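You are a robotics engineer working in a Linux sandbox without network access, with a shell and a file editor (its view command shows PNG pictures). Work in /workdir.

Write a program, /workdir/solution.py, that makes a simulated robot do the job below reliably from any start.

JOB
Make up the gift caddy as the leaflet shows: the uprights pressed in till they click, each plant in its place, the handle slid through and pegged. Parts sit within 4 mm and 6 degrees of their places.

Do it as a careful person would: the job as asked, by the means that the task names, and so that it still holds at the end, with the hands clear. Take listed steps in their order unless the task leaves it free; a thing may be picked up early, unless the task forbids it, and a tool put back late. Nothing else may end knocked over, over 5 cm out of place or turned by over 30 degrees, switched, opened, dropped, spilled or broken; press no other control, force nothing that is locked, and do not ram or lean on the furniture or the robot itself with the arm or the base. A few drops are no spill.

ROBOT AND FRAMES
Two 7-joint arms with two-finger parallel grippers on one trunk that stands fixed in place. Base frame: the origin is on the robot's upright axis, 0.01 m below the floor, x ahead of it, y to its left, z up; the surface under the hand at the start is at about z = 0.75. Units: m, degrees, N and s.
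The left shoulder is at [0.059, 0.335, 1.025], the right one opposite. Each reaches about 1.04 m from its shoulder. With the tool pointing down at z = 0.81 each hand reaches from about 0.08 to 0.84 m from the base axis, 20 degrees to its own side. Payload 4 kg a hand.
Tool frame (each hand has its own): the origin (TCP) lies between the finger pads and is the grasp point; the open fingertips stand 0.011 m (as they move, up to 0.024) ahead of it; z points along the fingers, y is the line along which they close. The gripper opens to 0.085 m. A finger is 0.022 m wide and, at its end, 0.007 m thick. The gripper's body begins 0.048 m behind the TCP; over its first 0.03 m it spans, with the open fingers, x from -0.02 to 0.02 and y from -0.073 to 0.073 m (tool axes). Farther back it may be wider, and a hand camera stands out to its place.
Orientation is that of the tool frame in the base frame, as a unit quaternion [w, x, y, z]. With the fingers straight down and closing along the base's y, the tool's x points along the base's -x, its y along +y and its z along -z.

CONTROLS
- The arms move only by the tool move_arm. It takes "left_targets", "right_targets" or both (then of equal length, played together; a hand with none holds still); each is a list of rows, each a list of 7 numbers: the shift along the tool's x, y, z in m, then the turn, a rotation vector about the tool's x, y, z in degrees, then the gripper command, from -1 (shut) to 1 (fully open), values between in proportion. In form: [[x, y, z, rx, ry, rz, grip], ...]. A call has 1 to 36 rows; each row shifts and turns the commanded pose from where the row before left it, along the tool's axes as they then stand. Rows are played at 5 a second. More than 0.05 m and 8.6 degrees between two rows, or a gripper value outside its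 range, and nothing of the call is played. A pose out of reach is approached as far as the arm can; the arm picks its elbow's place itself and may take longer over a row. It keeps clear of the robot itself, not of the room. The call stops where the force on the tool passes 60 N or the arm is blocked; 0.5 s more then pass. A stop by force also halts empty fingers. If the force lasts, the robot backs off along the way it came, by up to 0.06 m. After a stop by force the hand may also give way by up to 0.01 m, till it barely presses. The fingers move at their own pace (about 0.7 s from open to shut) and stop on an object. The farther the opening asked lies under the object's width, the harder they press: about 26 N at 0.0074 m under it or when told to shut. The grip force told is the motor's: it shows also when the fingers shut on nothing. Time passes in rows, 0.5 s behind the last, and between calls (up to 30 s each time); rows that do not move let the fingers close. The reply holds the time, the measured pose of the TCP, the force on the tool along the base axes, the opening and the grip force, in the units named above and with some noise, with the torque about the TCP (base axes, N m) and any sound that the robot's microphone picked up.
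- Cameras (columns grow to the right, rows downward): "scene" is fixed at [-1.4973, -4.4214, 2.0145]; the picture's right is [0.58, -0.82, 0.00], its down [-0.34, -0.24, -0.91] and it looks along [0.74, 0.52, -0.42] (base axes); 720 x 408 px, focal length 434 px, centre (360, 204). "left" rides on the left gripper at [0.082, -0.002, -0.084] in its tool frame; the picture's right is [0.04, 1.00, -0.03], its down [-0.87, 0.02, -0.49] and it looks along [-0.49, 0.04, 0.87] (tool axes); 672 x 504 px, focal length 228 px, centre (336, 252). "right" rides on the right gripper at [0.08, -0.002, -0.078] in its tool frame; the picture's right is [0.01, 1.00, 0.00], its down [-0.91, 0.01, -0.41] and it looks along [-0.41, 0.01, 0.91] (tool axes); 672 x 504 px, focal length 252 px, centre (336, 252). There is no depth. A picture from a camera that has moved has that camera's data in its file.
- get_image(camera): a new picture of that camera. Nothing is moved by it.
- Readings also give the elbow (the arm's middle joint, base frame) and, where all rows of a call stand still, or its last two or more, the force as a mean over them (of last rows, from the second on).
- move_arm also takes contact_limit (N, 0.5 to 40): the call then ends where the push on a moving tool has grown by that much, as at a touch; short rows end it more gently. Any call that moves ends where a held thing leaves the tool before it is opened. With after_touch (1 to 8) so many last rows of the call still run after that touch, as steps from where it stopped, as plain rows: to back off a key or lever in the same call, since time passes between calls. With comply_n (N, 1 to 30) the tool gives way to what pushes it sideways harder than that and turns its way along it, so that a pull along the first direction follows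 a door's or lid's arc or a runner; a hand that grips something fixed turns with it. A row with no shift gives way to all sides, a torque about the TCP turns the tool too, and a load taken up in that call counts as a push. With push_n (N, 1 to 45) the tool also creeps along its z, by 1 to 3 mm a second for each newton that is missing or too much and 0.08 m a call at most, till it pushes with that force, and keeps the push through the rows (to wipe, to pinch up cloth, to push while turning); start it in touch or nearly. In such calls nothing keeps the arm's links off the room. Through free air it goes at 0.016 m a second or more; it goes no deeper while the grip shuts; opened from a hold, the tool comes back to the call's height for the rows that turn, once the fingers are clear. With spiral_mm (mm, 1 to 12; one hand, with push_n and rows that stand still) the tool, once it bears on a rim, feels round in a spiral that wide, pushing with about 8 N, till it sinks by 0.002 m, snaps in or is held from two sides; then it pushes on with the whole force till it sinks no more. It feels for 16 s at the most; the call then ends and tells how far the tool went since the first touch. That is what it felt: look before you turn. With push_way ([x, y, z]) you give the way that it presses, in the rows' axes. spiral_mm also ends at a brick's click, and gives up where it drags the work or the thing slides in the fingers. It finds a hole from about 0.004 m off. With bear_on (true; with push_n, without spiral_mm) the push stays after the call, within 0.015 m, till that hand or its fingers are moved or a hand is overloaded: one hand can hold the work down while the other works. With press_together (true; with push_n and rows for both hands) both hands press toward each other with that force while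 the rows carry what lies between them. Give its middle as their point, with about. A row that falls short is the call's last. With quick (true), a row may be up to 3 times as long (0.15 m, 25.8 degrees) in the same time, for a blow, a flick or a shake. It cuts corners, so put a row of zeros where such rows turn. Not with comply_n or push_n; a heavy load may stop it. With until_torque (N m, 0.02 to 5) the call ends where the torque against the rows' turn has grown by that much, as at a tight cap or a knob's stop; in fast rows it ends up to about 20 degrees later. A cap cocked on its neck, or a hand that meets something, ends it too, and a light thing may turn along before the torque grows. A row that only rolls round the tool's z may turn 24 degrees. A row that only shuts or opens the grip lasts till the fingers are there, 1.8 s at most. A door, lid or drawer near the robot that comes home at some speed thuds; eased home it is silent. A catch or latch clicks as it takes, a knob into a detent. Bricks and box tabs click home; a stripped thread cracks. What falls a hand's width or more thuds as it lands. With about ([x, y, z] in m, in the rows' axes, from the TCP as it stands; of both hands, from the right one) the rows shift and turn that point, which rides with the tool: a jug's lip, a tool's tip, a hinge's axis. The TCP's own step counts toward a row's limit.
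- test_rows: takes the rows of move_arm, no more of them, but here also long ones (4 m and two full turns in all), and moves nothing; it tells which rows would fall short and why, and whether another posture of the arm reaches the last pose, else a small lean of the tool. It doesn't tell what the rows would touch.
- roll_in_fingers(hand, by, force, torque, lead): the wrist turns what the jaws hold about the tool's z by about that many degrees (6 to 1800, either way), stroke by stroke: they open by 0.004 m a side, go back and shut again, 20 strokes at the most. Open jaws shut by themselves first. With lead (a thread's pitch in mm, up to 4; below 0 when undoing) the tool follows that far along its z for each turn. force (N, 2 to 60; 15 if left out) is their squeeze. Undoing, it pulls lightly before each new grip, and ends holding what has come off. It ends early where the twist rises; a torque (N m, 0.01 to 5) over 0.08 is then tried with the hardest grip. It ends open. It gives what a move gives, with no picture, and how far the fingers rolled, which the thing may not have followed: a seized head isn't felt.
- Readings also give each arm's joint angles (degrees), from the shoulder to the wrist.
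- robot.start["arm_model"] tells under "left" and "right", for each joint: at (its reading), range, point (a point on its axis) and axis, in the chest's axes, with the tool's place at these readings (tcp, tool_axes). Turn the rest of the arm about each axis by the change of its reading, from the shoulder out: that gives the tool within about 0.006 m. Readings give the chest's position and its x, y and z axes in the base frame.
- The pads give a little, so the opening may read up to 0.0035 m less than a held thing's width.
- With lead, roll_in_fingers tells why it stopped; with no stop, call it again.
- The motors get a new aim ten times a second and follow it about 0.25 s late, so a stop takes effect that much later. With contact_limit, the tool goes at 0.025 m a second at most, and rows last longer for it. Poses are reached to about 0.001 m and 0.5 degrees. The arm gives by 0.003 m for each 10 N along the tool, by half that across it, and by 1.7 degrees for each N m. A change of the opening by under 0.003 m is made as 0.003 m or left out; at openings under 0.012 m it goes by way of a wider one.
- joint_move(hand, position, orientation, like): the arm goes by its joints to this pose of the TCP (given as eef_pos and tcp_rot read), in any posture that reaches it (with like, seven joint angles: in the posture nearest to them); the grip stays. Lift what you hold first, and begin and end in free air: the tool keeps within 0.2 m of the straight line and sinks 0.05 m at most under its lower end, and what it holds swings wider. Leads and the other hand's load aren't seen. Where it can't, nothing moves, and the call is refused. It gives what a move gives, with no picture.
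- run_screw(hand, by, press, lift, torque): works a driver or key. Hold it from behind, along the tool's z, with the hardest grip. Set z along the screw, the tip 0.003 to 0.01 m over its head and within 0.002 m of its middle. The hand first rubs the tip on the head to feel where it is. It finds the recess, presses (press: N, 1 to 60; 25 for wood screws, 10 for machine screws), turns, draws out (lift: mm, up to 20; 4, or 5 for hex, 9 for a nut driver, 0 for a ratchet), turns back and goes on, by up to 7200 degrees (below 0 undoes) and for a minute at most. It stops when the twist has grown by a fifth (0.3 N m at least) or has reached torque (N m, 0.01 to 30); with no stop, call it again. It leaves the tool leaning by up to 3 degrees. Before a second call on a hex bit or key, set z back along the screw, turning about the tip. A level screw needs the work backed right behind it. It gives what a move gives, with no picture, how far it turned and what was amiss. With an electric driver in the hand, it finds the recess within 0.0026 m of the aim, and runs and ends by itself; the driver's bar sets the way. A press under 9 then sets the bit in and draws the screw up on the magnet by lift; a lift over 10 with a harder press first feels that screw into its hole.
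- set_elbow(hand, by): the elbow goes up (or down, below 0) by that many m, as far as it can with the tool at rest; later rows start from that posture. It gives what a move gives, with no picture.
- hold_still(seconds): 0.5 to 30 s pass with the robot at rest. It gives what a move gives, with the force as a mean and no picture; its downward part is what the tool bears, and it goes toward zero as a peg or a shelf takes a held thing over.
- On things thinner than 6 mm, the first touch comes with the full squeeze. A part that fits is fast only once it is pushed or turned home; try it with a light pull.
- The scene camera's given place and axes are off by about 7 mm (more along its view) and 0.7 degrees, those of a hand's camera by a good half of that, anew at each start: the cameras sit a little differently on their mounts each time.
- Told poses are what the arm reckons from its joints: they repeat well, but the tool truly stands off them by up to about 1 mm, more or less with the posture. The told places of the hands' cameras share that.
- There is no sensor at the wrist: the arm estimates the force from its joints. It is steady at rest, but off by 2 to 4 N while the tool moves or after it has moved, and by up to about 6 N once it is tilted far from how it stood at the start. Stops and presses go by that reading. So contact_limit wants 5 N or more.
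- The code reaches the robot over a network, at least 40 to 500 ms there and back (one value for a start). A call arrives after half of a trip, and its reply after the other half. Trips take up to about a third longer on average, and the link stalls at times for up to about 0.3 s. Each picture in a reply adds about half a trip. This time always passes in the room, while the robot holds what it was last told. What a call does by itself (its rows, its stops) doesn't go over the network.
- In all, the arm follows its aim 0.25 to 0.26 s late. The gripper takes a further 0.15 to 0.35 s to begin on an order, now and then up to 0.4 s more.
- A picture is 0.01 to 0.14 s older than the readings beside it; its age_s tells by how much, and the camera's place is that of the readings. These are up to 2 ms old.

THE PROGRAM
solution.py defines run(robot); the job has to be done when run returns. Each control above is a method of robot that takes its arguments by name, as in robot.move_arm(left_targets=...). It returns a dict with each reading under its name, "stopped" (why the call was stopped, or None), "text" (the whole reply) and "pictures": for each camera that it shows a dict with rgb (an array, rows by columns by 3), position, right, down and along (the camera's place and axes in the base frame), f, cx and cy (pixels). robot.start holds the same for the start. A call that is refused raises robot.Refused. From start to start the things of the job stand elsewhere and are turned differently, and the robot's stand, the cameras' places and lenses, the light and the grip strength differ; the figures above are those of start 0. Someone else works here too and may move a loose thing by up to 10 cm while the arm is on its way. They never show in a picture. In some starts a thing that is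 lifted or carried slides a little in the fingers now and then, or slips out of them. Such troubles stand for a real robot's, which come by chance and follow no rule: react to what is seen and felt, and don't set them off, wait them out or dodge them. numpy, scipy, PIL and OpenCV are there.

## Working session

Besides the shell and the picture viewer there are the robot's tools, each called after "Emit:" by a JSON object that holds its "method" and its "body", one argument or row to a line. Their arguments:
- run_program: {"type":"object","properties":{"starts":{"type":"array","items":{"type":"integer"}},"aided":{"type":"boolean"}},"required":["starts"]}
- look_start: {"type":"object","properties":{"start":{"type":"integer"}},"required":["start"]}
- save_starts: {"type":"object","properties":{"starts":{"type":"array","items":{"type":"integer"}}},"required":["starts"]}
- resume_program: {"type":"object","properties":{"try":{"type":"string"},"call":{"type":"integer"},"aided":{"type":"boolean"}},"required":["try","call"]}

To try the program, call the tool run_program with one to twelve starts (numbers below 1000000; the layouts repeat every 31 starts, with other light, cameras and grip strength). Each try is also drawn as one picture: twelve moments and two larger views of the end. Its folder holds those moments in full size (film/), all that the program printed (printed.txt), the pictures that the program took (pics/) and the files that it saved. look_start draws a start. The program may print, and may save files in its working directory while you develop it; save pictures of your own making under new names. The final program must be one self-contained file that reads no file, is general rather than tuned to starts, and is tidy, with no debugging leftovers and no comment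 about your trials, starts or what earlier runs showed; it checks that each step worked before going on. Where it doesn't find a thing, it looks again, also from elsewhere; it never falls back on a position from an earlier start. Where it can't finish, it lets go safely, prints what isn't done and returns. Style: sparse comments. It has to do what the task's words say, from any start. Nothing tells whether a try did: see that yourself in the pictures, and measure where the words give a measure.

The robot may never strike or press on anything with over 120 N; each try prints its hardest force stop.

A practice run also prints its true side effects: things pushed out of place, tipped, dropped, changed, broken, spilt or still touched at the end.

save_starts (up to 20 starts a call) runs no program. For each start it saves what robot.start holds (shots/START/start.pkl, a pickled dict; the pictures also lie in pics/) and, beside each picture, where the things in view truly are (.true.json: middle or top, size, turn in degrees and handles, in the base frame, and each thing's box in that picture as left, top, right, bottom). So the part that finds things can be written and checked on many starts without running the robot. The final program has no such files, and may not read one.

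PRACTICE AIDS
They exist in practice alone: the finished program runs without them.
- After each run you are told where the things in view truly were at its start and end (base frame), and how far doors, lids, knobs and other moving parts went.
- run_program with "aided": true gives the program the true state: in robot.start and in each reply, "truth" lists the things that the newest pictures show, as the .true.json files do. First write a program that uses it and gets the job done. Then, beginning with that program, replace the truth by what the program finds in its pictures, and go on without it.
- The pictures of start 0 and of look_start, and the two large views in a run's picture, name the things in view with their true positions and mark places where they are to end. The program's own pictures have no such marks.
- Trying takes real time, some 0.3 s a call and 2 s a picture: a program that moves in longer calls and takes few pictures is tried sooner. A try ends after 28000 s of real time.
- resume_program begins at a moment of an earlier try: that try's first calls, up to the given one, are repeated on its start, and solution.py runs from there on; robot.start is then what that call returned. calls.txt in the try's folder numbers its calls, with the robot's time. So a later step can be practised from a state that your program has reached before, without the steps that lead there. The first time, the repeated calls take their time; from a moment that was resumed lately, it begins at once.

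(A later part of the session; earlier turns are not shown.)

```bash
cd /workdir/dev && wc -l *.py && cat p1_geom.py p2_vision.py
```

```text
    39 ba.py
    63 debug.py
    30 draw.py
    15 e1.py
    46 e10.py
    24 e2.py
    18 e3.py
    23 e4.py
    30 e5.py
    27 e6.py
    20 e7.py
    23 e8.py
    31 e9.py
     2 ed.py
     8 fake.py
    22 load.py
    10 m2.py
    34 meas.py
    14 mont.py
   277 p1_geom.py
   114 p2_vision.py
   368 p2b_parts.py
   188 p3_arm.py
   178 p4_scene.py
   198 p5_plan.py
   326 p6_job.py
    10 show.py
     8 t1.py
     8 t_cal.py
    43 t_col.py
    24 t_find.py
    34 t_find2.py
    17 t_fing.py
    15 t_fing2.py
    18 t_fing3.py
    10 t_mask.py
    25 t_plan.py
     9 t_q.py
    28 t_route.py
    17 t_scene.py
     9 t_sift.py
    10 t_slice.py
    15 tab.py
    50 x_base.py
  2478 total
"""Makes up the gift caddy: uprights, plants, handle bar and pegs."""
import itertools
from copy import copy
from functools import cached_property, lru_cache

import cv2
import numpy as np
from scipy import ndimage
from scipy.sparse.csgraph import dijkstra
from scipy.spatial.transform import Rotation

HANDS = ("left", "right")
SIDE = {"left": 1, "right": -1}
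OTHER = {"left": "right", "right": "left"}
X, Y, Z = np.eye(3)
OPEN = 0.085


# ---------------------------------------------------------------- geometry

def unit(v):
    v = np.asarray(v, float)
    return v / (np.linalg.norm(v, axis=-1, keepdims=True) + 1e-12)


def dist(a, b=0.0):
    return float(np.linalg.norm(np.subtract(a, b)))


def turn(axis, degrees):
    return Rotation.from_rotvec(np.multiply(axis, degrees), degrees=True).as_matrix()


def rotvec(R):
    return Rotation.from_matrix(R).as_rotvec(degrees=True)


def frame(p=(0, 0, 0), R=np.eye(3)):
    T = np.eye(4)
    T[:3, :3], T[:3, 3] = R, p
    return T


def inv(T):
    return frame(-T[:3, :3].T @ T[:3, 3], T[:3, :3].T)


def carry(T, points):
    return np.asarray(points) @ T[:3, :3].T + T[:3, 3]


def shifted(T, by):
    return T + np.einsum("...i,j->...ij", np.pad(by, [(0, 0)] * (np.ndim(by) - 1) + [(0, 1)]), (0, 0, 0, 1))


def heading(v):
    return float(np.degrees(np.arctan2(v[1], v[0])))


def level(degrees):
    return turn(Z, degrees)[:, 0]


def angle(a, b):
    return np.degrees(np.arccos(np.clip(np.sum(unit(a) * unit(b), -1), -1, 1)))


def swing(a, b):
    """The least rotation that takes direction a to b."""
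    axis = np.cross(a, b)
    return turn(unit(axis) if dist(axis) > 1e-9 else unit(np.cross(a, (0.3, 0.5, 0.8))), angle(a, b))


def tool_down(yaw, pitch=0.0):
    return turn(Z, yaw) @ turn(Y, -pitch) @ np.diag([-1.0, 1.0, -1.0])


class Solid:
    """A union of rounded boxes and of drums (cylinders about their z)."""

    def __init__(self, centre, axes, half, radius, drum=None):
        self.centre, self.axes = np.reshape(centre, (-1, 3)), np.reshape(axes, (-1, 3, 3))
        self.half, self.radius = np.reshape(half, (-1, 3)), np.reshape(radius, -1)
        self.drum = np.zeros(len(self.radius), bool) if drum is None else np.reshape(drum, -1)

    def __add__(self, other):
        return Solid(*(np.concatenate([a, b]) for a, b in zip(vars(self).values(), vars(other).values())))

    def at(self, T, scale=1.0):
        return Solid(carry(T, self.centre * scale), T[:3, :3] @ self.axes, self.half * scale, self.radius * scale, self.drum)

    def each(self):
        return zip(*vars(self).values())

    def distance(self, points, beyond=0.1):
        flat = np.reshape(points, (-1, 3))
        best = np.full(len(flat), beyond)
        for c, R, h, r, drum in self.each():
            span = np.abs(R) @ h + r + beyond
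            near = np.flatnonzero(np.abs(flat[:, 2] - c[2]) < span[2])
            near = near[(np.abs(flat[near, 0] - c[0]) < span[0]) & (np.abs(flat[near, 1] - c[1]) < span[1])]
            q = np.abs((flat[near] - c) @ R)
            q = np.c_[np.hypot(q[:, 0], q[:, 1]), q[:, 2]] - h[1:] if drum else q - h
            d = np.sqrt((np.maximum(q, 0) ** 2).sum(1)) + np.minimum(q.max(1, initial=-1), 0) - r
            best[near] = np.minimum(best[near], d)
        return best.reshape(np.shape(points)[:-1])

    def hides(self, eye, points, pad=0.0):
        rays = np.reshape(points, (-1, 3)) - eye
        hidden = np.zeros(len(rays), bool)
        for c, R, h, r, drum in self.each():
            o, d = (eye - c) @ R, rays @ R + 1e-12
            a, b = (-h - r - pad - o) / d, (h + r + pad - o) / d
            enter, leave = np.minimum(a, b).max(1), np.maximum(a, b).min(1)
            hit = (enter < leave) & (enter > 0) & (enter < 1)
            if drum or not h[:2].any():
                t = np.clip(-(d[:, :2] @ o[:2]) / (d[:, :2] ** 2).sum(1), enter, np.minimum(leave, 1))
                hit &= np.linalg.norm(o[:2] + t[:, None] * d[:, :2], axis=1) < h[0] + r + pad
            hidden |= hit
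        return hidden.reshape(np.shape(points)[:-1])

    def balls(self, step=0.012):
        """Points along the edges, each with its part's radius."""
        points, radii = [], []
        for c, R, h, r, drum in self.each():
            ticks = [np.linspace(-e, e, int(np.ceil(2 * e / max(step, 0.6 * r))) + 1) for e in h]
            grid = np.array(list(itertools.product(*ticks)))
            grid = grid[(np.abs(grid) >= h - 1e-9).sum(1) >= 2]
            if drum:
                grid[:, :2] = unit(grid[:, :2]) * h[0]
            points.append(grid @ R.T + c)
            radii.append(np.full(len(grid), r))
        return np.concatenate(points), np.concatenate(radii)


NOTHING = Solid([], [], [], [])


def box(low, high, radius=0.0):
    low, high = np.array(low, float), np.array(high, float)
    return Solid((low + high) / 2, np.eye(3), np.abs(high - low) / 2, radius)


def rod(a, b, radius):
    return Solid(np.add(a, b) / 2, swing(Z, np.subtract(b, a)), (0, 0, dist(a, b) / 2), radius)


def drum(radius, low, high):
    return Solid((0, 0, (low + high) / 2), np.eye(3), (radius, radius, (high - low) / 2), 0.0, True)


def union(solids):
    return sum(solids, NOTHING)


# ---------------------------------------------------------------- the robot's shape and reach

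def fingertip(width):
    return float(np.interp(width, [0, 0.03, 0.05, 0.064, 0.075, 0.085], [0.024, 0.0235, 0.021, 0.018, 0.015, 0.011]))


@lru_cache(None)
def fingers(mm):
    w, tip = mm / 2000, fingertip(mm / 1000)
    joint = np.array([np.interp(mm, [0, 30, 64, 85], v) for v in
                      ([0.054, 0.058, 0.062, 0.064], [-0.062, -0.070, -0.082, -0.090])])
    parts = [box((-0.02, -0.031, -0.095), (0.02, 0.031, -0.048))]
    for s in (1, -1):
        def link(a, b, half_x, half_y):
            a, b = np.array([0, s * a[0], a[1]]), np.array([0, s * b[0], b[1]])
            z = unit(b - a)
            return Solid((a + b) / 2, np.c_[X, np.cross(z, X), z], (half_x, half_y, dist(a, b) / 2 + 0.006), 0.0)
        parts += [box((-0.011, s * w, tip - 0.006), (0.011, s * (w + 0.0075), tip)),
                  box((-0.011, s * w, tip - 0.04), (0.011, s * (w + 0.012), tip - 0.006)),
                  link((w + 0.024, tip - 0.049), joint, 0.0135, 0.007),
                  link((w + 0.009, tip - 0.044), (0.0127, -0.083), 0.0195, 0.006)]
    return union(parts)


HAND_BODY = rod((0, 0, -0.122), (0, 0, -0.27), 0.039)
HAND_CAMERAS = (box((0.07, -0.014, -0.11), (0.092, 0.014, -0.086), 0.01) + rod((0.04, 0, -0.12), (0.07, 0, -0.11), 0.01)
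                + box((0.04, -0.036, -0.158), (0.068, 0.036, -0.138), 0.011))


@lru_cache(None)
def hand_balls(mm, step=0.012):
    return (fingers(mm) + HAND_BODY + HAND_CAMERAS + rod((0, 0, -0.3), (0, 0, -0.32), 0.056)).balls(step)


def hand_solid(width):
    return fingers(round(width * 1000)) + HAND_BODY


UPPER_ARM, FOREARM, WRIST_TO_TCP = 0.420, 0.3135, 0.3095
JOINT_LOW = np.array([-175, -126, -175, 12, -175, -117, -175.0])
JOINT_HIGH = np.array([175, 126, 175, 145, 175, 117, 175.0])
FLANGE = np.diag([-1.0, -1.0, 1.0])


def zyz(a, b, c):
    angles = np.stack(np.broadcast_arrays(a, b, c), -1)
    return Rotation.from_euler("ZYZ", angles.reshape(-1, 3), degrees=True).as_matrix().reshape(angles.shape + (3,))


def zyz_angles(R, branch):
    a = np.arctan2(branch * R[..., 1, 2], branch * R[..., 0, 2])
    c = np.arctan2(branch * R[..., 2, 1], -branch * R[..., 2, 0])
    return np.degrees(a), branch * np.degrees(np.arccos(np.clip(R[..., 2, 2], -1, 1))), np.degrees(c)


class Chain:
    """An arm as a ball shoulder, an elbow and a ball wrist. A style is (elbow swivel, wrist branch)."""
    STYLES = np.array(list(itertools.product((-35, -20, -5, 10, 25, 40, 55, 70), (1, -1))), float)

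    def __init__(self, side, shoulder):
        self.side, self.shoulder = side, shoulder

    def forward(self, q):
        """Tool poses, elbows and wrists."""
        q, s = np.moveaxis(np.asarray(q, float), -1, 0), self.side
        upper = zyz(-s * q[0], q[1], s * q[2])
        fore = upper @ zyz(0.0, q[3], 0.0)
        R = fore @ zyz(s * q[4], q[5], s * q[6]) @ FLANGE
        elbow = self.shoulder + UPPER_ARM * upper[..., 2]
        wrist = elbow + FOREARM * fore[..., 2]
        T = np.zeros(R.shape[:-2] + (4, 4))
        T[..., :3, :3], T[..., :3, 3], T[..., 3, 3] = R, wrist + WRIST_TO_TCP * R[..., 2], 1
        return T, elbow, wrist

    def inverse(self, T, style):
        """Joint angles; the elbow's is zero where the pose is out of reach."""
        reach = T[..., :3, 3] - WRIST_TO_TCP * T[..., :3, 2] - self.shoulder
        d = np.clip(np.linalg.norm(reach, axis=-1, keepdims=True), 0.12, UPPER_ARM + FOREARM - 1e-6)
        u, swivel = unit(reach), np.radians(style[..., :1])
        up = unit(Z - u * u[..., 2:])
        out = np.cos(swivel) * up + np.sin(swivel) * self.side * np.cross(up, u)
        along = (UPPER_ARM ** 2 - FOREARM ** 2 + d ** 2) / (2 * d)
        z = (u * along + out * np.sqrt(np.maximum(UPPER_ARM ** 2 - along ** 2, 0))) / UPPER_ARM
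        y = np.cross(out, u)
        upper = np.stack([np.cross(y, z), y, z], -1)
        j4 = np.degrees(np.arccos((d[..., 0] ** 2 - UPPER_ARM ** 2 - FOREARM ** 2) / (2 * UPPER_ARM * FOREARM)))
        j1, j2, j3 = zyz_angles(upper, 1)
        fore = upper @ zyz(0.0, j4, 0.0)
        j5, j6, j7 = zyz_angles(np.swapaxes(fore, -1, -2) @ T[..., :3, :3] @ FLANGE, style[..., 1])
        s = self.side
        return np.stack(np.broadcast_arrays(-s * j1, j2, s * j3, j4, s * j5, j6, s * j7), -1)

    def ease(self, q):
        """1 for a posture well clear of the joints' ends and of lock-ups, below 0 for one that won't do."""
        room = (np.minimum(q - JOINT_LOW, JOINT_HIGH - q) - (10, 5, 10, 6, 10, 4, 10)) / (25, 20, 25, 20, 25, 12, 25)
        locks = (np.abs(q[..., [1, 5]]) - 10) / 14
        return np.minimum(np.minimum(room.min(-1), locks.min(-1)), 1.0)

    def styles(self, ways):
        """For each way (a row of poses) and each style: the joint angles along it, and what that stance is worth."""
        q = self.inverse(ways[:, None], self.STYLES[:, None])
        ease = self.ease(q).min(2)
        ease[np.abs(np.diff(q, axis=2)).max((2, 3), initial=0) > 60] = -1
        worth = ease - np.abs(self.STYLES[:, 0] - 10) / 120 - np.abs(q[:, :, 0, [0, 2, 4]]).sum(2) / 700
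        return q, np.where(ease > 0, worth, -np.inf)

    def balls(self, elbow, wrist):
        t = np.linspace(0, 1, 7)[:, None]
        elbow, wrist = elbow[..., None, :], wrist[..., None, :]
        points = np.concatenate([wrist + t * (elbow - wrist), elbow + t[1:5] * (self.shoulder - elbow)], axis=-2)
        return points, np.full(11, 0.056)


def blend(A, B, step=0.04, degrees=7.0):
    """Poses on the straight way from A (left out) to B."""
    spin = rotvec(A[:3, :3].T @ B[:3, :3])
    n = int(max(dist(A[:3, 3], B[:3, 3]) / step, dist(spin) / degrees)) + 1
    t = np.arange(1, n + 1)[:, None] / n
    poses = np.tile(np.eye(4), (n, 1, 1))
    poses[:, :3, :3] = A[:3, :3] @ Rotation.from_rotvec(t * spin, degrees=True).as_matrix()
    poses[:, :3, 3] = A[:3, 3] + t * (B[:3, 3] - A[:3, 3])
    return poses


# ---------------------------------------------------------------- pictures

class Lens:
    """What is learnt about a hand camera: the error of its mount, its colour cast and the bench's brightness."""

    def __init__(self):
        self.correction, self.cast = np.eye(4), np.zeros(3, np.float32)


def ramp(x, low, high):
    return np.clip((x - low) / (high - low), 0, 1).astype(np.float32)


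def tones(rgb):
    """Redness and blueness against green, and brightness, all as logarithms."""
    c = np.log(rgb.astype(np.float32) + 4)
    return np.stack([c[..., 0] - c[..., 1], c[..., 2] - c[..., 1], c.mean(-1)], -1)


class View:
    """A picture with its camera. `blind` is what of the robot may stand in its way."""

    def __init__(self, lens, picture, told, tool, blind):
        self.lens, self.told, self.tool, self.blind = lens, told, tool, blind
        self.rgb = np.asarray(picture["rgb"], np.uint8)
        self.f, self.centre = float(picture["f"]), np.array([picture["cx"], picture["cy"]]) - 0.5
        self.size = np.array(self.rgb.shape[1::-1])

    @property
    def camera(self):
        return self.told @ self.lens.correction

    @property
    def eye(self):
        return self.camera[:3, 3]

    def project(self, points):
        q = carry(inv(self.camera), points)
        return np.where(q[..., 2:] > 0.02, q[..., :2] / np.maximum(q[..., 2:], 0.02) * self.f + self.centre, -999.0)

    def rays(self, pixels):
        flat = (pixels - self.centre) / self.f
        return unit(np.concatenate([flat, np.ones_like(flat[..., :1])], -1)) @ self.camera[:3, :3].T

    def on_level(self, pixels, z):
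        rays = self.rays(pixels)
        return self.eye + rays * (z - self.eye[2]) / np.minimum(rays[..., 2:], -1e-3)

    def framed(self, pixels, margin=3):
        return ((pixels > margin) & (pixels < self.size - 1 - margin)).all(-1)

    @cached_property
    def clear(self):
        """1 where the robot is not in the picture."""
        u, v = np.meshgrid(*(np.arange(1.5, n, 4) for n in self.size))
        free = ~self.blind.hides(self.eye, self.on_level(np.stack([u, v], -1), 0.7), 0.002)
        return cv2.erode(cv2.resize(free.astype(np.float32), tuple(self.size)), np.ones((3, 3)))

    @cached_property
    def smooth(self):
        return cv2.GaussianBlur(self.rgb.astype(np.float32), (0, 0), 0.7)

    @cached_property
    def masks(self):
        """How much each pixel looks like each kind of stuff, from 0 to 1."""
        a, b, light = np.moveaxis(tones(self.smooth) - self.lens.cast, -1, 0)
        gloom = cv2.morphologyEx(light, cv2.MORPH_OPEN, np.ones((7, 7)))
        lit = ramp(light, -1.2, -0.9)
        red = ramp(a, 0.38, 0.55) * ramp(a - b, 0.25, 0.4) * lit
        wood = ramp(a - b, 0.1, 0.2) * ramp(a, -0.05, 0.03) * lit * (1 - red)
        green = ramp(-a, 0.06, 0.13) * ramp(-b, -0.03, 0.03) * ramp(gloom, -1.1, -0.8)
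        bench = ramp(b - a, 0.08, 0.16) * ramp(b, -0.03, 0.03) * ramp(gloom, -0.65, -0.4)
        pale = ramp(np.hypot(a, b), 0.13, 0.08) * ramp(gloom, -0.4, -0.2)
        bloom = ramp(a, 0.15, 0.3) * ramp(b, -0.02, 0.1)
        plant = np.maximum(ramp(gloom, -0.45, -0.7) * (1 - wood) * (1 - green), np.maximum(red, bloom))
        return dict(red=red, wood=wood, green=green, bench=bench, pale=pale, plant=plant, paper=pale * ramp(light, 0.15, 0.35))


def sample(image, pixels):
    flat = np.reshape(pixels, (-1, 2)).astype(np.float32)
    maps = np.pad(flat, ((0, 1024 - len(flat) % 1024), (0, 0))).reshape(-1, 1024, 2)
    values = cv2.remap(image, maps, None, cv2.INTER_LINEAR).reshape((-1,) + image.shape[2:])
    return values[:len(flat)].reshape(np.shape(pixels)[:-1] + image.shape[2:])


def ground(low, high, step, z):
    """A grid of points on a level; x runs down its rows."""
    x, y = np.meshgrid(np.arange(low[0], high[0], step), np.arange(low[1], high[1], step), indexing="ij")
    return np.stack([x, y, np.full_like(x, z)], -1)


def crossing(eyes, rays):
    """The points nearest to bundles of rays (axis -2 runs over a bundle)."""
    across = np.eye(3) - rays[..., :, None] * rays[..., None, :]
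    return np.linalg.solve(across.sum(-3) + 1e-9 * np.eye(3), (across @ eyes[..., None]).sum(-3))[..., 0]


BENCH, WALL = ((0.28, -0.85), (0.96, 0.58)), 1.04


def balance(views, table):
    """Finds each camera's cast from the palest things, and its brightness from the bench."""
    for lens in dict.fromkeys(v.lens for v in views):
        own = [v for v in views if v.lens is lens]
        pixels = np.concatenate([cv2.blur(v.rgb, (3, 3))[::4, ::4].reshape(-1, 3) for v in own])
        pale = tones(pixels[pixels.max(1) < 250])
        pale = pale[pale[:, 2] > np.percentile(pale[:, 2], 93)]
        grid = ground((0.42, -0.65), (0.8, 0.4), 0.01, table)
        bench = np.concatenate([sample(v.rgb, v.project(grid))[sample(v.clear, v.project(grid)) > 0.9] for v in own])
        bench = tones(bench) - np.median(pale, 0) * (1, 1, 0)
        blue = bench[:, 1] - bench[:, 0] >= np.percentile(bench[:, 1] - bench[:, 0], 55)
        lens.cast = np.r_[np.median(pale, 0)[:2], np.median(bench[blue, 2])].astype(np.float32)
```

```bash
cd /workdir/dev && cat p2b_parts.py
```

```text
# ---------------------------------------------------------------- the kit's shapes, at their nominal size

def edge(p, q, m, n, crease, step):
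    """Samples of an edge: point, tangent, both faces' normals, and whether it shows even as a mere crease."""
    count, span = max(int(dist(p, q) / step) + 1, min(int(dist(p, q) / step * 2.5), 8)), np.subtract(q, p)
    return [np.r_[p + span * t, unit(span), m, n, crease] for t in (np.arange(count) + 0.5) / count]


def loft(ring_a, ring_b, ends=(True, True), sides=True, creases=False, step=0.005):
    """The edges between two polygons. Seen from ring_b's side they run anticlockwise round a body, clockwise round a hole."""
    a, b = np.array(ring_a, float), np.array(ring_b, float)
    axis, walls = unit(b.mean(0) - a.mean(0)), unit(np.cross(np.roll(a, -1, 0) - a, b - a))
    rows = []
    for i in range(len(a)):
        rows += edge(a[i - 1], a[i], walls[i - 1], -axis, False, step) * ends[0]
        rows += edge(b[i - 1], b[i], walls[i - 1], axis, creases, step) * ends[1]
        rows += edge(a[i], b[i], walls[i - 1], walls[i], False, step) * sides
    return np.array(rows)


def oblong(a, b, centre=(0, 0)):
    return np.array([(-a, -b), (a, -b), (a, b), (-a, b)]) + centre


def circle(radius, centre=(0, 0), count=24):
    t = np.arange(count) * 2 * np.pi / count
    return np.c_[np.cos(t), np.sin(t)] * radius * (1 + 3.3 / count ** 2) + centre


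def prism(polygon, low, high, axis=2, **options):
    rings = [np.roll(np.c_[polygon, np.full(len(polygon), v)], axis + 1, 1) for v in (low, high)]
    return loft(*rings, **options)


class Shape:
    """`cover` is what of the solid is surely opaque, `core` are points well inside it, `turns` leave it the same
    and `rests` are the ways to set it down."""

    def __init__(self, name, stuff, solid, outline, cover=None, core=(), turns=(np.eye(3),), grips=(), rests=(np.eye(4),)):
        self.name, self.stuff, self.solid, self.outline = name, stuff, solid, np.concatenate(outline)
        self.cover, self.core, self.grips, self.rests = cover or solid, np.array(core), grips, rests
        self.turns, self.round = np.array([frame(R=R) for R in turns]), len(turns) > 4
        corners = solid.balls()[0] if len(solid.radius) else np.zeros((1, 3))
        self.middle, self.size = (corners.max(0) + corners.min(0)) / 2, np.ptp(corners, axis=0)


class Grip:
    """The pads close along `across` on `spot`, and their tips reach `past` it. The tool leans about that line."""

    def __init__(self, spot, across, towards, lean, width, past, cost=0.0):
        self.spot, self.lean, self.width, self.past = np.array(spot), lean, width, past
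        self.axes = turn(across, lean) @ np.c_[np.cross(across, towards), across, towards]
        self.cost = cost + abs(lean) / 60

    def pose(self, scale):
        """The tool in the thing's frame."""
        return frame(self.spot * scale + (self.past - fingertip(self.width * scale)) * self.axes[:, 2], self.axes)


def shallow(spot, across, towards, lean, width, depth, cost):
    """A grip on something flat: the fingertips' leading corners go `depth` past the spot."""
    x = turn(across, lean) @ np.cross(across, towards)
    aside = 0.011 * (x * np.sign(x @ towards) if abs(lean) > 40 else abs(x @ towards) * np.array(towards))
    return Grip(np.add(spot, np.multiply(depth, towards)) - aside, across, towards, lean, width, 0.0, cost)


def bar_grips(*spots):
    return [shallow((x, 0, 0), s * across, towards, lean, width, depth, cost) for x in spots
            for across, towards, width, depth, cost in ((Y, -Z, 0.016, 0.007, 0.0), (Z, Y, 0.02, 0.0055, 1.0))
            for s in (1, -1) for lean in leans(0, 12, 24, 36)]


def leans(*sizes):
    return sorted({s * size for size in sizes for s in (1, -1)})


def spins(count):
    return [turn(Z, k * 360 / count) for k in range(count)]


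CADDY_TOP, POT_FLOOR, SLOT_X, SLOT_FLOOR = 0.040, 0.006, 0.1133, 0.0055
POT_X, POT_Y = 0.068, 0.044
UPRIGHT_TOP, WINDOW_Z, IN_HOLDER = 0.188, 0.160, 0.004
BAR_END, BAR_HOLE = 0.154, 0.133
PIN, PEG_TOP = 0.0267, 0.0432
RIM = dict(ends=(False, True), sides=False, creases=True)

CADDY = Shape(
    "caddy", "green", box((-0.128, -0.082, 0), (0.128, 0.082, CADDY_TOP)),
    [prism(oblong(0.128, 0.082), 0, CADDY_TOP, ends=(False, True), creases=True, step=0.007)]
    + [prism(circle(0.02635, (x, y))[::-1], 0, CADDY_TOP, step=0.01, **RIM) for x in (-POT_X, 0, POT_X) for y in (-POT_Y, POT_Y)]
    + [prism(oblong(0.0063, 0.0285, (x, 0))[::-1], 0, CADDY_TOP, **RIM) for x in (-SLOT_X, SLOT_X)],
    core=list(itertools.product((-0.12, -0.1, -0.034, 0.034, 0.1, 0.12), (-0.074, 0.074), (0.037,))))
UPRIGHT = Shape(
    "upright", "wood", box((-0.006, -0.028, 0), (0.006, 0.028, 0.171)) + box((-0.006, -0.019, 0.171), (0.006, 0.019, UPRIGHT_TOP)),
    [prism([(-0.028, 0), (0.028, 0), (0.028, 0.171), (0.014, UPRIGHT_TOP), (-0.014, UPRIGHT_TOP), (-0.028, 0.171)],
           -0.006, 0.006, 0, step=0.004),
     prism(oblong(0.0085, 0.0105, (0, WINDOW_Z))[::-1], -0.006, 0.006, 0, sides=False, step=0.003)],
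    union([box((-0.006, -0.028, 0), (0.006, 0.028, 0.1495)), box((-0.006, -0.014, 0.1705), (0.006, 0.014, UPRIGHT_TOP))]
          + [box((-0.006, s * 0.0085, 0.1495), (0.006, s * 0.028, 0.171)) for s in (1, -1)]),
    list(itertools.product((0,), (-0.018, 0.018), np.arange(0.05, 0.18, 0.02))), spins(2),
    [Grip((0, 0, 0.168), X, -Z, lean, 0.012, 0.024) for lean in leans(0, 12, 24, 36, 50)]
    + [Grip((0, 0, 0.156), Y, -Z, lean, 0.056, 0.016, 0.4) for lean in leans(0, 12, 24, 36)]
    + [shallow((0, 0, 0.15), s * Y, X, s * lean, 0.056, 0.004, 0.5) for s in (1, -1) for lean in (25, 41, 53, 65)],
    [frame((0.094, 0, 0.006), turn(Y, -90)), frame()])
BAR = Shape(
    "handle", "wood", box((-BAR_END, -0.008, -0.01), (BAR_END, 0.008, 0.01)),
    [prism(oblong(0.008, 0.01), -BAR_END, BAR_END, 0, step=0.004)]
    + [prism(circle(0.00355, (x, 0), 12)[::-s], -s * 0.01, s * 0.01, **RIM) for x in (-BAR_HOLE, BAR_HOLE) for s in (1, -1)],
    None, np.outer(np.linspace(-0.145, 0.145, 16), X), spins(2) + [turn(X, 180), turn(Y, 180)],
    bar_grips(-0.141), [frame(0.01 * Z), frame(0.008 * Z, turn(X, 90))])
PEG = Shape(
    "peg", "red", drum(0.008, PIN, PEG_TOP) + drum(0.0028, 0, PIN),
    [prism(circle(0.008), PIN, PEG_TOP, step=0.0025), prism(circle(0.0028, count=12), 0.002, PIN, ends=(False, False), step=0.0025)],
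    drum(0.0075, PIN, PEG_TOP), np.c_[circle(0.003, count=4), np.full(4, 0.035)], spins(24),
    [Grip((x, 0, 0.035), Y, -Z, lean, 0.016, 0.006, abs(x) * 50) for x in (-0.003, 0, 0.003) for lean in leans(0, 12, 24, 45)]
    + [shallow((0, 0, 0.036), s * Y, X, s * lean, 0.016, 0.006, 0.5) for s in (1, -1) for lean in (45, 58, 70)],
    [frame((0.02, 0, 0.008), turn(Y, -90)), frame()])
POT = loft(np.c_[circle(0.02025), np.zeros(24)], np.c_[circle(0.027), np.full(24, 0.052)], ends=(True, False), step=0.004)
WHITE, PURPLE, RED = PLANTS = [
    Shape(name, "plant", drum(0.023, 0, 0.03) + drum(0.028, 0.03, top - 0.015) + drum(0.023, 0.1, top), [POT], drum(0.027, 0.055, top - 0.01),
          [(x, y, z) for z, r in ((0.048, 0.017), (0.06, 0.012), (0.08, 0.006)) for x, y in circle(r, count=6)], spins(24),
          [Grip((0, 0, top - 0.04), Y, -Z, lean, 0.053, 0.02) for lean in leans(0, 12, 24, 36, 50)])
    for name, top in (("white heather", 0.1335), ("purple heather", 0.139), ("red cyclamen", 0.1175))]
PADS = Shape("pads", "plant", NOTHING, [
    edge(np.multiply(p, (1, s, 1)), np.multiply(q, (1, s, 1)), np.multiply(m, (1, s, 1)), X, True, 0.0015)
    for s in (1, -1) for p, q, m in [((0.011, 0.0440, -0.025), (0.011, 0.0440, 0.004), Y),
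                                     ((0.011, 0.04925, -0.025), (0.011, 0.04925, -0.004), -Y),
                                     ((0.011, 0.0452, -0.0268), (0.011, 0.0482, -0.0268), Z),
                                     ((-0.011, 0.0426, -0.02), (-0.011, 0.0426, 0.005), -Y),
                                     ((-0.006, 0.0426, 0.0104), (0.006, 0.0426, 0.0104), Z)]])
LEAN = turn(Y, 29.5)
SHEET = prism(oblong(0.21, 0.146, (0, 0.146)), 0, 0.002, 0, step=0.01)
SHEET[:, :12] = (SHEET[:, :12].reshape(-1, 3) @ LEAN.T).reshape(-1, 12)
LEAFLET = Shape("leaflet", "paper", box((0, -0.213, -0.004), (0.006, 0.213, 0.298)).at(frame(R=LEAN)), [SHEET], NOTHING)


class Thing:
    def __init__(self, shape, pose, scale=1.0):
        self.shape, self.pose, self.scale = shape, pose, scale

    @property
    def middle(self):
        return self.point(*self.shape.middle)

    @property
    def solid(self):
        return self.shape.solid.at(self.pose, self.scale)

    def near(self, point, radius):
        """The same thing with only that part of its outline."""
        shape = copy(self.shape)
        shape.outline = shape.outline[np.linalg.norm(carry(self.pose, shape.outline[:, :3] * self.scale) - point, axis=1) < radius]
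        return Thing(shape, self.pose, self.scale)

    def point(self, *local):
        return carry(self.pose, np.multiply(local, self.scale))

    def like(self, pose):
        """That one of its like sides whose axes are nearest to the pose's."""
        sides = self.pose @ self.shape.turns
        return sides[(sides[:, :3, :3] * pose[:3, :3]).sum((1, 2)).argmax()]


# ---------------------------------------------------------------- finding things

def hull(views, stuff, points, cover=NOTHING):
    """Near 1 where the views agree on that stuff and none looks through to the bench."""
    flat = np.reshape(points, (-1, 3))
    yes, seen, solid = np.zeros(len(flat)), np.full(len(flat), 0.1), np.ones(len(flat))
    others = {"paper": ["bench"], "bench": ["pale"], "wood": ["bench", "pale", "green"]}.get(stuff, ["bench", "pale"])
    for view in views:
        k = np.flatnonzero(solid > 0.05)
        pixels, masks = view.project(flat[k]), view.masks
        weight = sample(view.clear, pixels) * np.minimum(0.55 / np.linalg.norm(flat[k] - view.eye, axis=-1), 1) ** 2
        weight[weight > 0] *= ~cover.hides(view.eye, flat[k[weight > 0]], 0.004)
        if stuff == "wood":
            weight *= view.on_level(pixels, 0.74)[:, 0] < WALL
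        yes[k] += weight * sample(masks[stuff], pixels)
        seen[k] += weight
        solid[k] *= 1 - 0.6 * weight * sample(np.max([masks[o] for o in others], 0) * (1 - masks[stuff]), pixels)
    return (solid * np.minimum(1.3 * yes / seen, 1)).astype(np.float32).reshape(np.shape(points)[:-1])


def search(views, stuff, solid, levels, table, yaws=(0,), count=1, apart=0.03, area=BENCH, cover=NOTHING, step=0.003):
    """Slides a solid over the bench; returns the best places as (score, pose)."""
    radius = (np.abs(solid.centre[:, :2]).sum(1) + np.linalg.norm(solid.half, axis=1) + solid.radius).max() + 0.02
    radius = np.ceil(radius / step) * step
    slices = [hull(views, stuff, ground(*area, step, table + z), cover) for z in levels]
    best, best_yaw = np.full(slices[0].shape, -1.0), np.zeros(slices[0].shape)
    for yaw in yaws:
        score = 0
        for z, seen in zip(levels, slices):
            d = solid.at(frame(R=turn(Z, yaw))).distance(ground((-radius,) * 2, (radius + step / 2,) * 2, step, z))
            inside, outside = d < 0.001, (d > 0.005) & (d < 0.015)
            score = score + cv2.filter2D(seen, -1, (inside / inside.sum() - outside / outside.sum()).astype(np.float32),
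                                         borderType=cv2.BORDER_CONSTANT) / len(levels)
        best_yaw[score > best], best = yaw, np.maximum(best, score)
    grid, found = ground(*area, step, table), []
    for _ in range(count):
        k = np.unravel_index(best.argmax(), best.shape)
        found.append((float(best[k]), frame(grid[k], turn(Z, best_yaw[k]))))
        best[np.linalg.norm(grid - grid[k], axis=-1) < apart] = -1
    return found


def tumble(views, shape, scale, blob, obstacles, cover, rng):
    """Turns and shifts a shape till it fills a blob of its stuff; returns the best poses as (score, pose)."""
    step, reach = (0.002 if shape is PEG else 0.004), shape.size * scale / 2 + 0.016
    low = blob.min(0) - 0.02
    grid = np.stack(np.meshgrid(*map(np.arange, low, blob.max(0) + 0.02, [step] * 3), indexing="ij"), -1)
    seen = np.where(obstacles.distance(grid) < 0, -0.5, hull(views, shape.stuff, grid, cover))
    cloud = rng.uniform(-reach, reach, (20000, 3))
    depth = shape.solid.at(frame(-shape.middle * scale), scale).distance(cloud)
    probes = np.r_[cloud[depth < 0][:100], cloud[(depth > 1.5 * step) & (depth < 4 * step)][:100]]

    def rate(at, R):
        cells = (probes @ R.as_matrix().swapaxes(1, 2) + at[:, None] - low) / step
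        filled = ndimage.map_coordinates(seen, np.moveaxis(cells, -1, 0), order=1)
        return filled[:, :100].mean(1) - filled[:, 100:].clip(0).mean(1)

    at, R = rng.choice(blob, 6000), Rotation.from_quat(rng.normal(size=(6000, 4)))
    best = np.argsort(-rate(at, R))[:16]
    for size in np.geomspace(1, 0.1, 24):
        parents, jolt = np.repeat(best, 60), size * rng.uniform(0, 1, (960, 1)) * (np.arange(960)[:, None] % 60 > 0)
        at = at[parents] + R[parents].apply(rng.normal(size=(960, 3)) * jolt * reach / 4)
        R = R[parents] * Rotation.from_rotvec(rng.normal(size=(960, 3)) * jolt * reach / reach.max() * 0.6)
        scores = rate(at, R)
        best = scores.reshape(16, 60).argmax(1) + np.arange(0, 960, 60)
    return [(scores[k], frame(at[k], R[k].as_matrix()) @ frame(-shape.middle * scale)) for k in best[np.argsort(-scores[best])]]


class Edges:
    """Where a view shows a thing's edges, searched within `reach` pixels of where they should be."""

    def __init__(self, view, thing, reach, cover=NOTHING):
        outline, T = thing.shape.outline, thing.pose
        points = carry(T, outline[:, :3] * thing.scale)
        tangent, m, n = (outline[:, k:k + 3] @ T[:3, :3].T for k in (3, 6, 9))
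        sight = unit(view.eye - points)
        facing = np.stack([(m * sight).sum(1), (n * sight).sum(1)])
        keep = np.flatnonzero((facing.max(0) > 0) & ((facing.min(0) < 0) | (outline[:, 12] > 0))
                              & (np.abs((tangent * sight).sum(1)) < 0.97)
                              & ((sample(view.clear, view.project(points)) > 0.9) | (thing.shape is PADS)))
        outward = unit(m + n)[keep]
        keep = keep[~(cover + thing.shape.cover.at(T, thing.scale)).hides(view.eye, points[keep] + 0.0005 * outward)]
        pixels = view.project(points[keep])
        along = unit(view.project(points[keep] + 0.001 * tangent[keep]) - pixels)
        normal = along[:, ::-1] * (1, -1)
        body = np.where(outline[keep, 12:] > 0, m[keep], (m + n)[keep])
        normal *= np.sign((normal * (view.project(points[keep] + 0.0003 * body) - pixels)).sum(1, keepdims=True) + 1e-9)

        offsets = np.arange(-reach - 3, reach + 3.1, 0.5)
        spots = pixels[:, None] + offsets[:, None] * normal[:, None]
        strip = np.mean([sample(view.smooth, spots + t * along[:, None]) for t in (-1, 0, 1)], 0)
        slope = np.linalg.norm(strip[:, 6:-4] - strip[:, 4:-6], axis=-1)
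        slope = np.pad(slope, ((0, 0), (5, 5)))
        like = sample(view.masks[thing.shape.stuff], spots)
        inner, outer = np.roll(like, 5, 1), np.roll(like, -6, 1)
        peak = (slope >= np.roll(slope, 1, 1)) & (slope >= np.roll(slope, -1, 1)) & (np.abs(offsets) <= reach)
        score = peak * np.sqrt(slope) * (0.1 + inner) * (1.3 - outer) * np.exp(-(offsets / reach) ** 2)
        k, rows = score.argmax(1).clip(1, len(offsets) - 2), np.arange(len(keep))
        before, at, after = (slope[rows, k + d] for d in (-1, 0, 1))
        shift = offsets[k] + np.clip(0.25 * (after - before) / np.maximum(2 * at - before - after, 1e-6), -0.5, 0.5)
        good = (score[rows, k] > 0) & (at > 2.5) & view.framed(pixels + shift[:, None] * normal, 4)
        self.view, self.expected = view, len(keep)
        self.local, self.normal = outline[keep[good], :3], normal[good]
        self.target = ((pixels * normal).sum(1) + shift)[good]
        self.weight = np.minimum(at / 10, 1)[good] ** 0.5 * (0.4 + 0.6 * inner[rows, k][good])

    def misses(self, pose, scale):
        return (self.view.project(carry(pose, self.local * scale)) * self.normal).sum(1) - self.target


def nudge(x):
    """A frame from a shift in mm and a turn in degrees."""
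    return frame(np.multiply(x[:3], 0.001), turn(x[3:6], 1))


def solve(residuals, play, spread, start):
    """Robust least squares; `play` is how far each unknown may plausibly be from zero."""
    play = np.array(play, float) + 1e-9
    x = start / play
    for _ in range(5):
        r = residuals(x * play)
        J = np.stack([(residuals((x + 0.01 * e) * play) - r) / 0.01 for e in np.eye(len(x))], 1)
        w = 0.25 / (spread ** 2 + r ** 2)
        H = J.T @ (J * w[:, None]) + np.eye(len(x))
        x = x - np.linalg.solve(H, J.T @ (w * r) + x)
    return x * play


ON_BENCH = (20, 20, 0.2, 0.05, 0.05, 10)


def fit(views, thing, play=ON_BENCH, reaches=(8, 4, 2), cover=NOTHING, axes=None, stretch=0.0):
    """Moves the thing onto its edges in the views. Returns the share of its outline that was found there."""
    first, scale = thing.pose, thing.scale
    axes = frame(first[:3, 3]) if axes is None else axes

    def pose(x):
        return axes @ nudge(x) @ inv(axes) @ first

    x = np.zeros(7)
    for reach in reaches:
        edges = [Edges(view, thing, reach, cover) for view in views]
        if sum(len(e.local) for e in edges) < 8:
            return 0.0
        x = solve(lambda x: np.concatenate([e.misses(pose(x), scale + x[6]) * e.weight for e in edges]), [*play, stretch], reach / 6, x)
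        thing.pose, thing.scale = pose(x), scale + x[6]
    return sum((np.abs(e.misses(thing.pose, thing.scale)) < 0.8).sum() for e in edges) / sum(e.expected for e in edges)


def in_sight(views, thing, cover):
    """Whether enough of the thing's outline should show to go by."""
    return sum(Edges(view, thing, 2, cover).expected for view in views) > min(60, len(thing.shape.outline) / 8)


def register(view, thing, cover):
    """Takes out what is left of a view's error near a thing whose place is known."""
    seen = copy(thing)
    middle = carry(thing.pose, thing.shape.outline[:, :3].mean(0) * thing.scale)
    if fit([view], seen, (1.2, 1.2, 1.2, 0.1, 0.1, 0.1), (4, 2), cover, frame(middle)) > 0.4:
        view.told = thing.pose @ inv(seen.pose) @ view.told


def find_mount(views):
    """Shifts a camera till the open fingers are where it sees them."""
    view, ticks = views[0], np.arange(-0.015, 0.0151, 0.001)
    grey = cv2.GaussianBlur(np.median([v.smooth.mean(-1) for v in views], 0), (0, 0), 1.2)
    shifts = np.array(list(itertools.product(ticks[5:-5], ticks[5:-5], ticks)))
    contrast = 0
    for side in (1, -1):
        points = carry(view.tool, PADS.outline[:, :3] + side * 0.001 * PADS.outline[:, 6:9])
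        contrast += side * np.log(sample(grey, view.project(points - (shifts @ view.camera[:3, :3].T)[:, None])) + 4).sum(1)
    view.lens.correction = view.lens.correction @ frame(shifts[contrast.argmax()])


def settle(views, things, table, reaches):
    """Adjusts the cameras' mounts, the kit's size and the things on the bench together; returns the bench's height."""
    lenses = list(dict.fromkeys(v.lens for v in views))
    mounts, poses, scale = [lens.correction for lens in lenses], [t.pose for t in things], things[0].scale

    def apply(x):
        moves = x[2:].reshape(-1, 6)
        for lens, mount, move in zip(lenses, mounts, moves):
            lens.correction = mount @ nudge(move)
        for thing, pose, move in zip(things, poses, moves[len(lenses):]):
            thing.scale = scale + x[1]
            at = np.r_[pose[:2, 3], table + x[0] / 1000 + (pose[2, 3] - table) * thing.scale / scale]
            thing.pose = frame(at) @ nudge(move) @ frame(R=pose[:3, :3])

    def residuals(x):
        apply(x)
        return np.concatenate([e.misses(t.pose, t.scale) * e.weight for t, e in edges])

    play = [5, 0.03] + [3, 3, 3, 0.5, 0.5, 0.5] * len(lenses)
    play += [p for t in things for p in (5, 5, 0.1, *[1 if t.shape is UPRIGHT else 0.03] * 2, 3)]
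    x = np.zeros(len(play))
    for reach in reaches:
        edges = [(t, Edges(v, t, reach, union(o.solid for o in things if o is not t))) for t in things for v in views]
        edges += [(t, Edges(v, t, min(reach, 4))) for v in views for t in [Thing(PADS, v.tool)]]
        edges = [(t, e) for t, e in edges if len(e.local)]
        x = solve(residuals, play, reach / 6, x)
        apply(x)
    return table + x[0] / 1000
```

```bash
cd /workdir/dev && cat p3_arm.py
```

```text
# ---------------------------------------------------------------- the arms

class Trouble(Exception):
    """A step didn't go as planned."""


class Arm:
    def __init__(self, rig, name):
        self.rig, self.name = rig, name
        start = rig.reply
        axes = np.array(start["chest axes"], float).T
        self.shoulder = np.array(start["chest position"]) + axes @ np.array([0.059, 0.333 * SIDE[name], 0.0])
        self.chain = Chain(SIDE[name], self.shoulder)
        self.aim = self.pose
        self.opening = float(np.clip(self.width, 0, OPEN))
        self.lens = Lens()
        self.mounts = []
        self.held = self.hold = None
        self.held_width = 0.0

    def reading(self, key):
        return self.rig.reply[f"{self.name}_{key}"]

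    @property
    def pose(self):
        w, x, y, z = self.reading("tcp_rot")
        return frame(self.reading("eef_pos"), Rotation.from_quat([x, y, z, w]).as_matrix())

    @property
    def width(self):
        return float(self.reading("grip_width"))

    @property
    def force(self):
        return np.array(self.reading("contact_force"), float)

    @property
    def told_mount(self):
        mounts = np.array(self.mounts)
        return frame(mounts[:, :3, 3].mean(0), Rotation.from_matrix(mounts[:, :3, :3]).mean().as_matrix())

    @property
    def mount(self):
        return self.told_mount @ self.lens.correction

    @property
    def joints(self):
        return np.array(self.reading("joint angles"), float)

    @property
    def squeeze(self):
        return float(self.reading("grip_force"))

    @property
    def empty(self):
        return self.squeeze < 6 or self.width < 0.6 * self.held_width

    @property
    def slid(self):
        return abs(self.width - self.held_width)

    def solid(self):
        T, elbow = self.pose, np.array(self.reading("elbow"))
        wrist = carry(T, (0, 0, -WRIST_TO_TCP))
        return ((hand_solid(self.width) + HAND_CAMERAS).at(T) + rod(wrist, elbow, 0.056)
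                + rod(elbow, self.shoulder, 0.056) + rod(self.shoulder, self.shoulder - 0.3 * Z, 0.056))

    def rows(self, poses):
        rows, last = [], self.aim
        for T in poses:
            step = inv(last) @ T
            rows.append([float(v) for v in (*step[:3, 3], *rotvec(step[:3, :3]), 2 * self.opening / OPEN - 1)])
            last = T
        return rows

    def play(self, poses, loaded=False, **options):
        """Runs through the poses; returns why it stopped early, or None."""
        for i in range(0, len(poses), 36):
            part = poses[i:i + 36]
            reply = self.rig.call("move_arm", **{f"{self.name}_targets": self.rows(part)}, **options)
            short = next((f"{k}: {v}" for k, v in reply.items() if "out of reach" in k), None)
            why = reply["stopped"] or short
            off = inv(part[-1]) @ self.pose
            if why or (not loaded and (dist(off[:3, 3]) > 0.003 or dist(rotvec(off[:3, :3])) > 1.5)):
                self.aim = self.pose
            else:
                self.aim = part[-1] @ frame(off[:3, 3] * 0.2 * (not loaded), turn(rotvec(off[:3, :3]), 0.2 * (not loaded)))
            self.rig.mind_loads()
            if why:
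                return why
        return None

    def line(self, goal, step=0.04, degrees=7.0, **options):
        return self.play(blend(self.aim, goal, step, degrees), **options)

    def shift(self, by, step=0.04, **options):
        return self.line(shifted(self.aim, by), step, **options)

    def poise(self, goal, tip):
        """Goes to a pose and takes out the arm's lag, as judged at `tip` (tool frame)."""
        why = self.line(goal @ inv(self.pose) @ self.aim, 0.02, 4.0, loaded=True)
        for _ in range(3):
            if why or dist(carry(goal, tip), carry(self.pose, tip)) < 0.0003:
                break
            why = self.play([goal @ inv(self.pose) @ self.aim] * 2, loaded=True)
        return why

    def take(self, thing):
        self.held, self.hold, self.held_width = thing, inv(self.pose) @ thing.pose, self.width

    def balls(self):
        hand = hand_balls(round(self.width * 1000), 0.025)
        load = self.held.shape.solid.at(self.hold, self.held.scale).balls(0.025) if self.held else (hand[0][:0], hand[1][:0])
        return np.r_[hand[0], load[0]], np.r_[hand[1], load[1]]

    def rest(self, rows=1, **options):
        return self.play([self.aim] * rows, **options)

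    def grip(self, opening, **options):
        self.opening = float(np.clip(opening, 0, OPEN))
        self.rest(2, **options)
        return self.width

    def snug(self):
        """Closes step by step till the pads hold, short of their full force."""
        while self.opening > 0.025 and (self.squeeze < 11 or self.width - self.opening < 0.0035):
            self.grip(self.opening - 0.0055 if self.squeeze < 11 else self.width - 0.0066)

    def let_go(self, opening):
        self.held = None
        self.grip(max(opening, self.width + 0.006), loaded=True)

    def swing_to(self, goal, joints):
        """Goes by the joints; returns why it didn't get there, or None."""
        x, y, z, w = Rotation.from_matrix(goal[:3, :3]).as_quat()
        try:
            reply = self.rig.call("joint_move", hand=self.name, position=[float(v) for v in goal[:3, 3]],
                                  orientation=[float(v) for v in (w, x, y, z)], like=[float(v) for v in joints])
        except self.rig.robot.Refused as refusal:
            return f"refused: {refusal}"
        off = inv(goal) @ self.pose
        arrived = not reply["stopped"] and dist(off[:3, 3]) < 0.004 and dist(rotvec(off[:3, :3])) < 2
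        self.aim = goal if arrived else self.pose
        self.rig.mind_loads()
        return reply["stopped"]

    def snap(self):
        picture = self.rig.call("get_image", camera=self.name)["pictures"][self.name]
        return self.view_of(picture)

    def view_of(self, picture):
        U, _, V = np.linalg.svd(np.c_[picture["right"], picture["down"], picture["along"]])
        told = frame(picture["position"], U @ V)
        self.mounts.append(inv(self.pose) @ told)
        tool = told @ inv(self.told_mount)
        blind = hand_solid(self.width).at(tool) + self.rig.arms[OTHER[self.name]].solid()
        return View(self.lens, picture, told, tool, blind)


class Rig:
    def __init__(self, robot):
        self.robot, self.reply = robot, dict(robot.start)
        self.heard = []
        self.arms = {hand: Arm(self, hand) for hand in HANDS}

    @property
    def clicked(self):
        return any("snap" in sound or "click" in sound for sound in self.heard)

    def call(self, control, **arguments):
        reply = getattr(self.robot, control)(**arguments)
        self.reply.update(reply)
        for arm in self.arms.values():
            if arm.held:
                arm.held.pose = arm.pose @ arm.hold
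        self.heard += [str(reply["heard"])] if reply.get("heard") else []
        return reply

    def mind_loads(self):
        for arm in self.arms.values():
            if arm.held and arm.empty:
                thing, arm.held = arm.held, None
                arm.rest(4, loaded=True)
                if arm.empty:
                    raise Trouble(f"the {thing.shape.name} slipped out of the fingers")
                arm.held = thing
```

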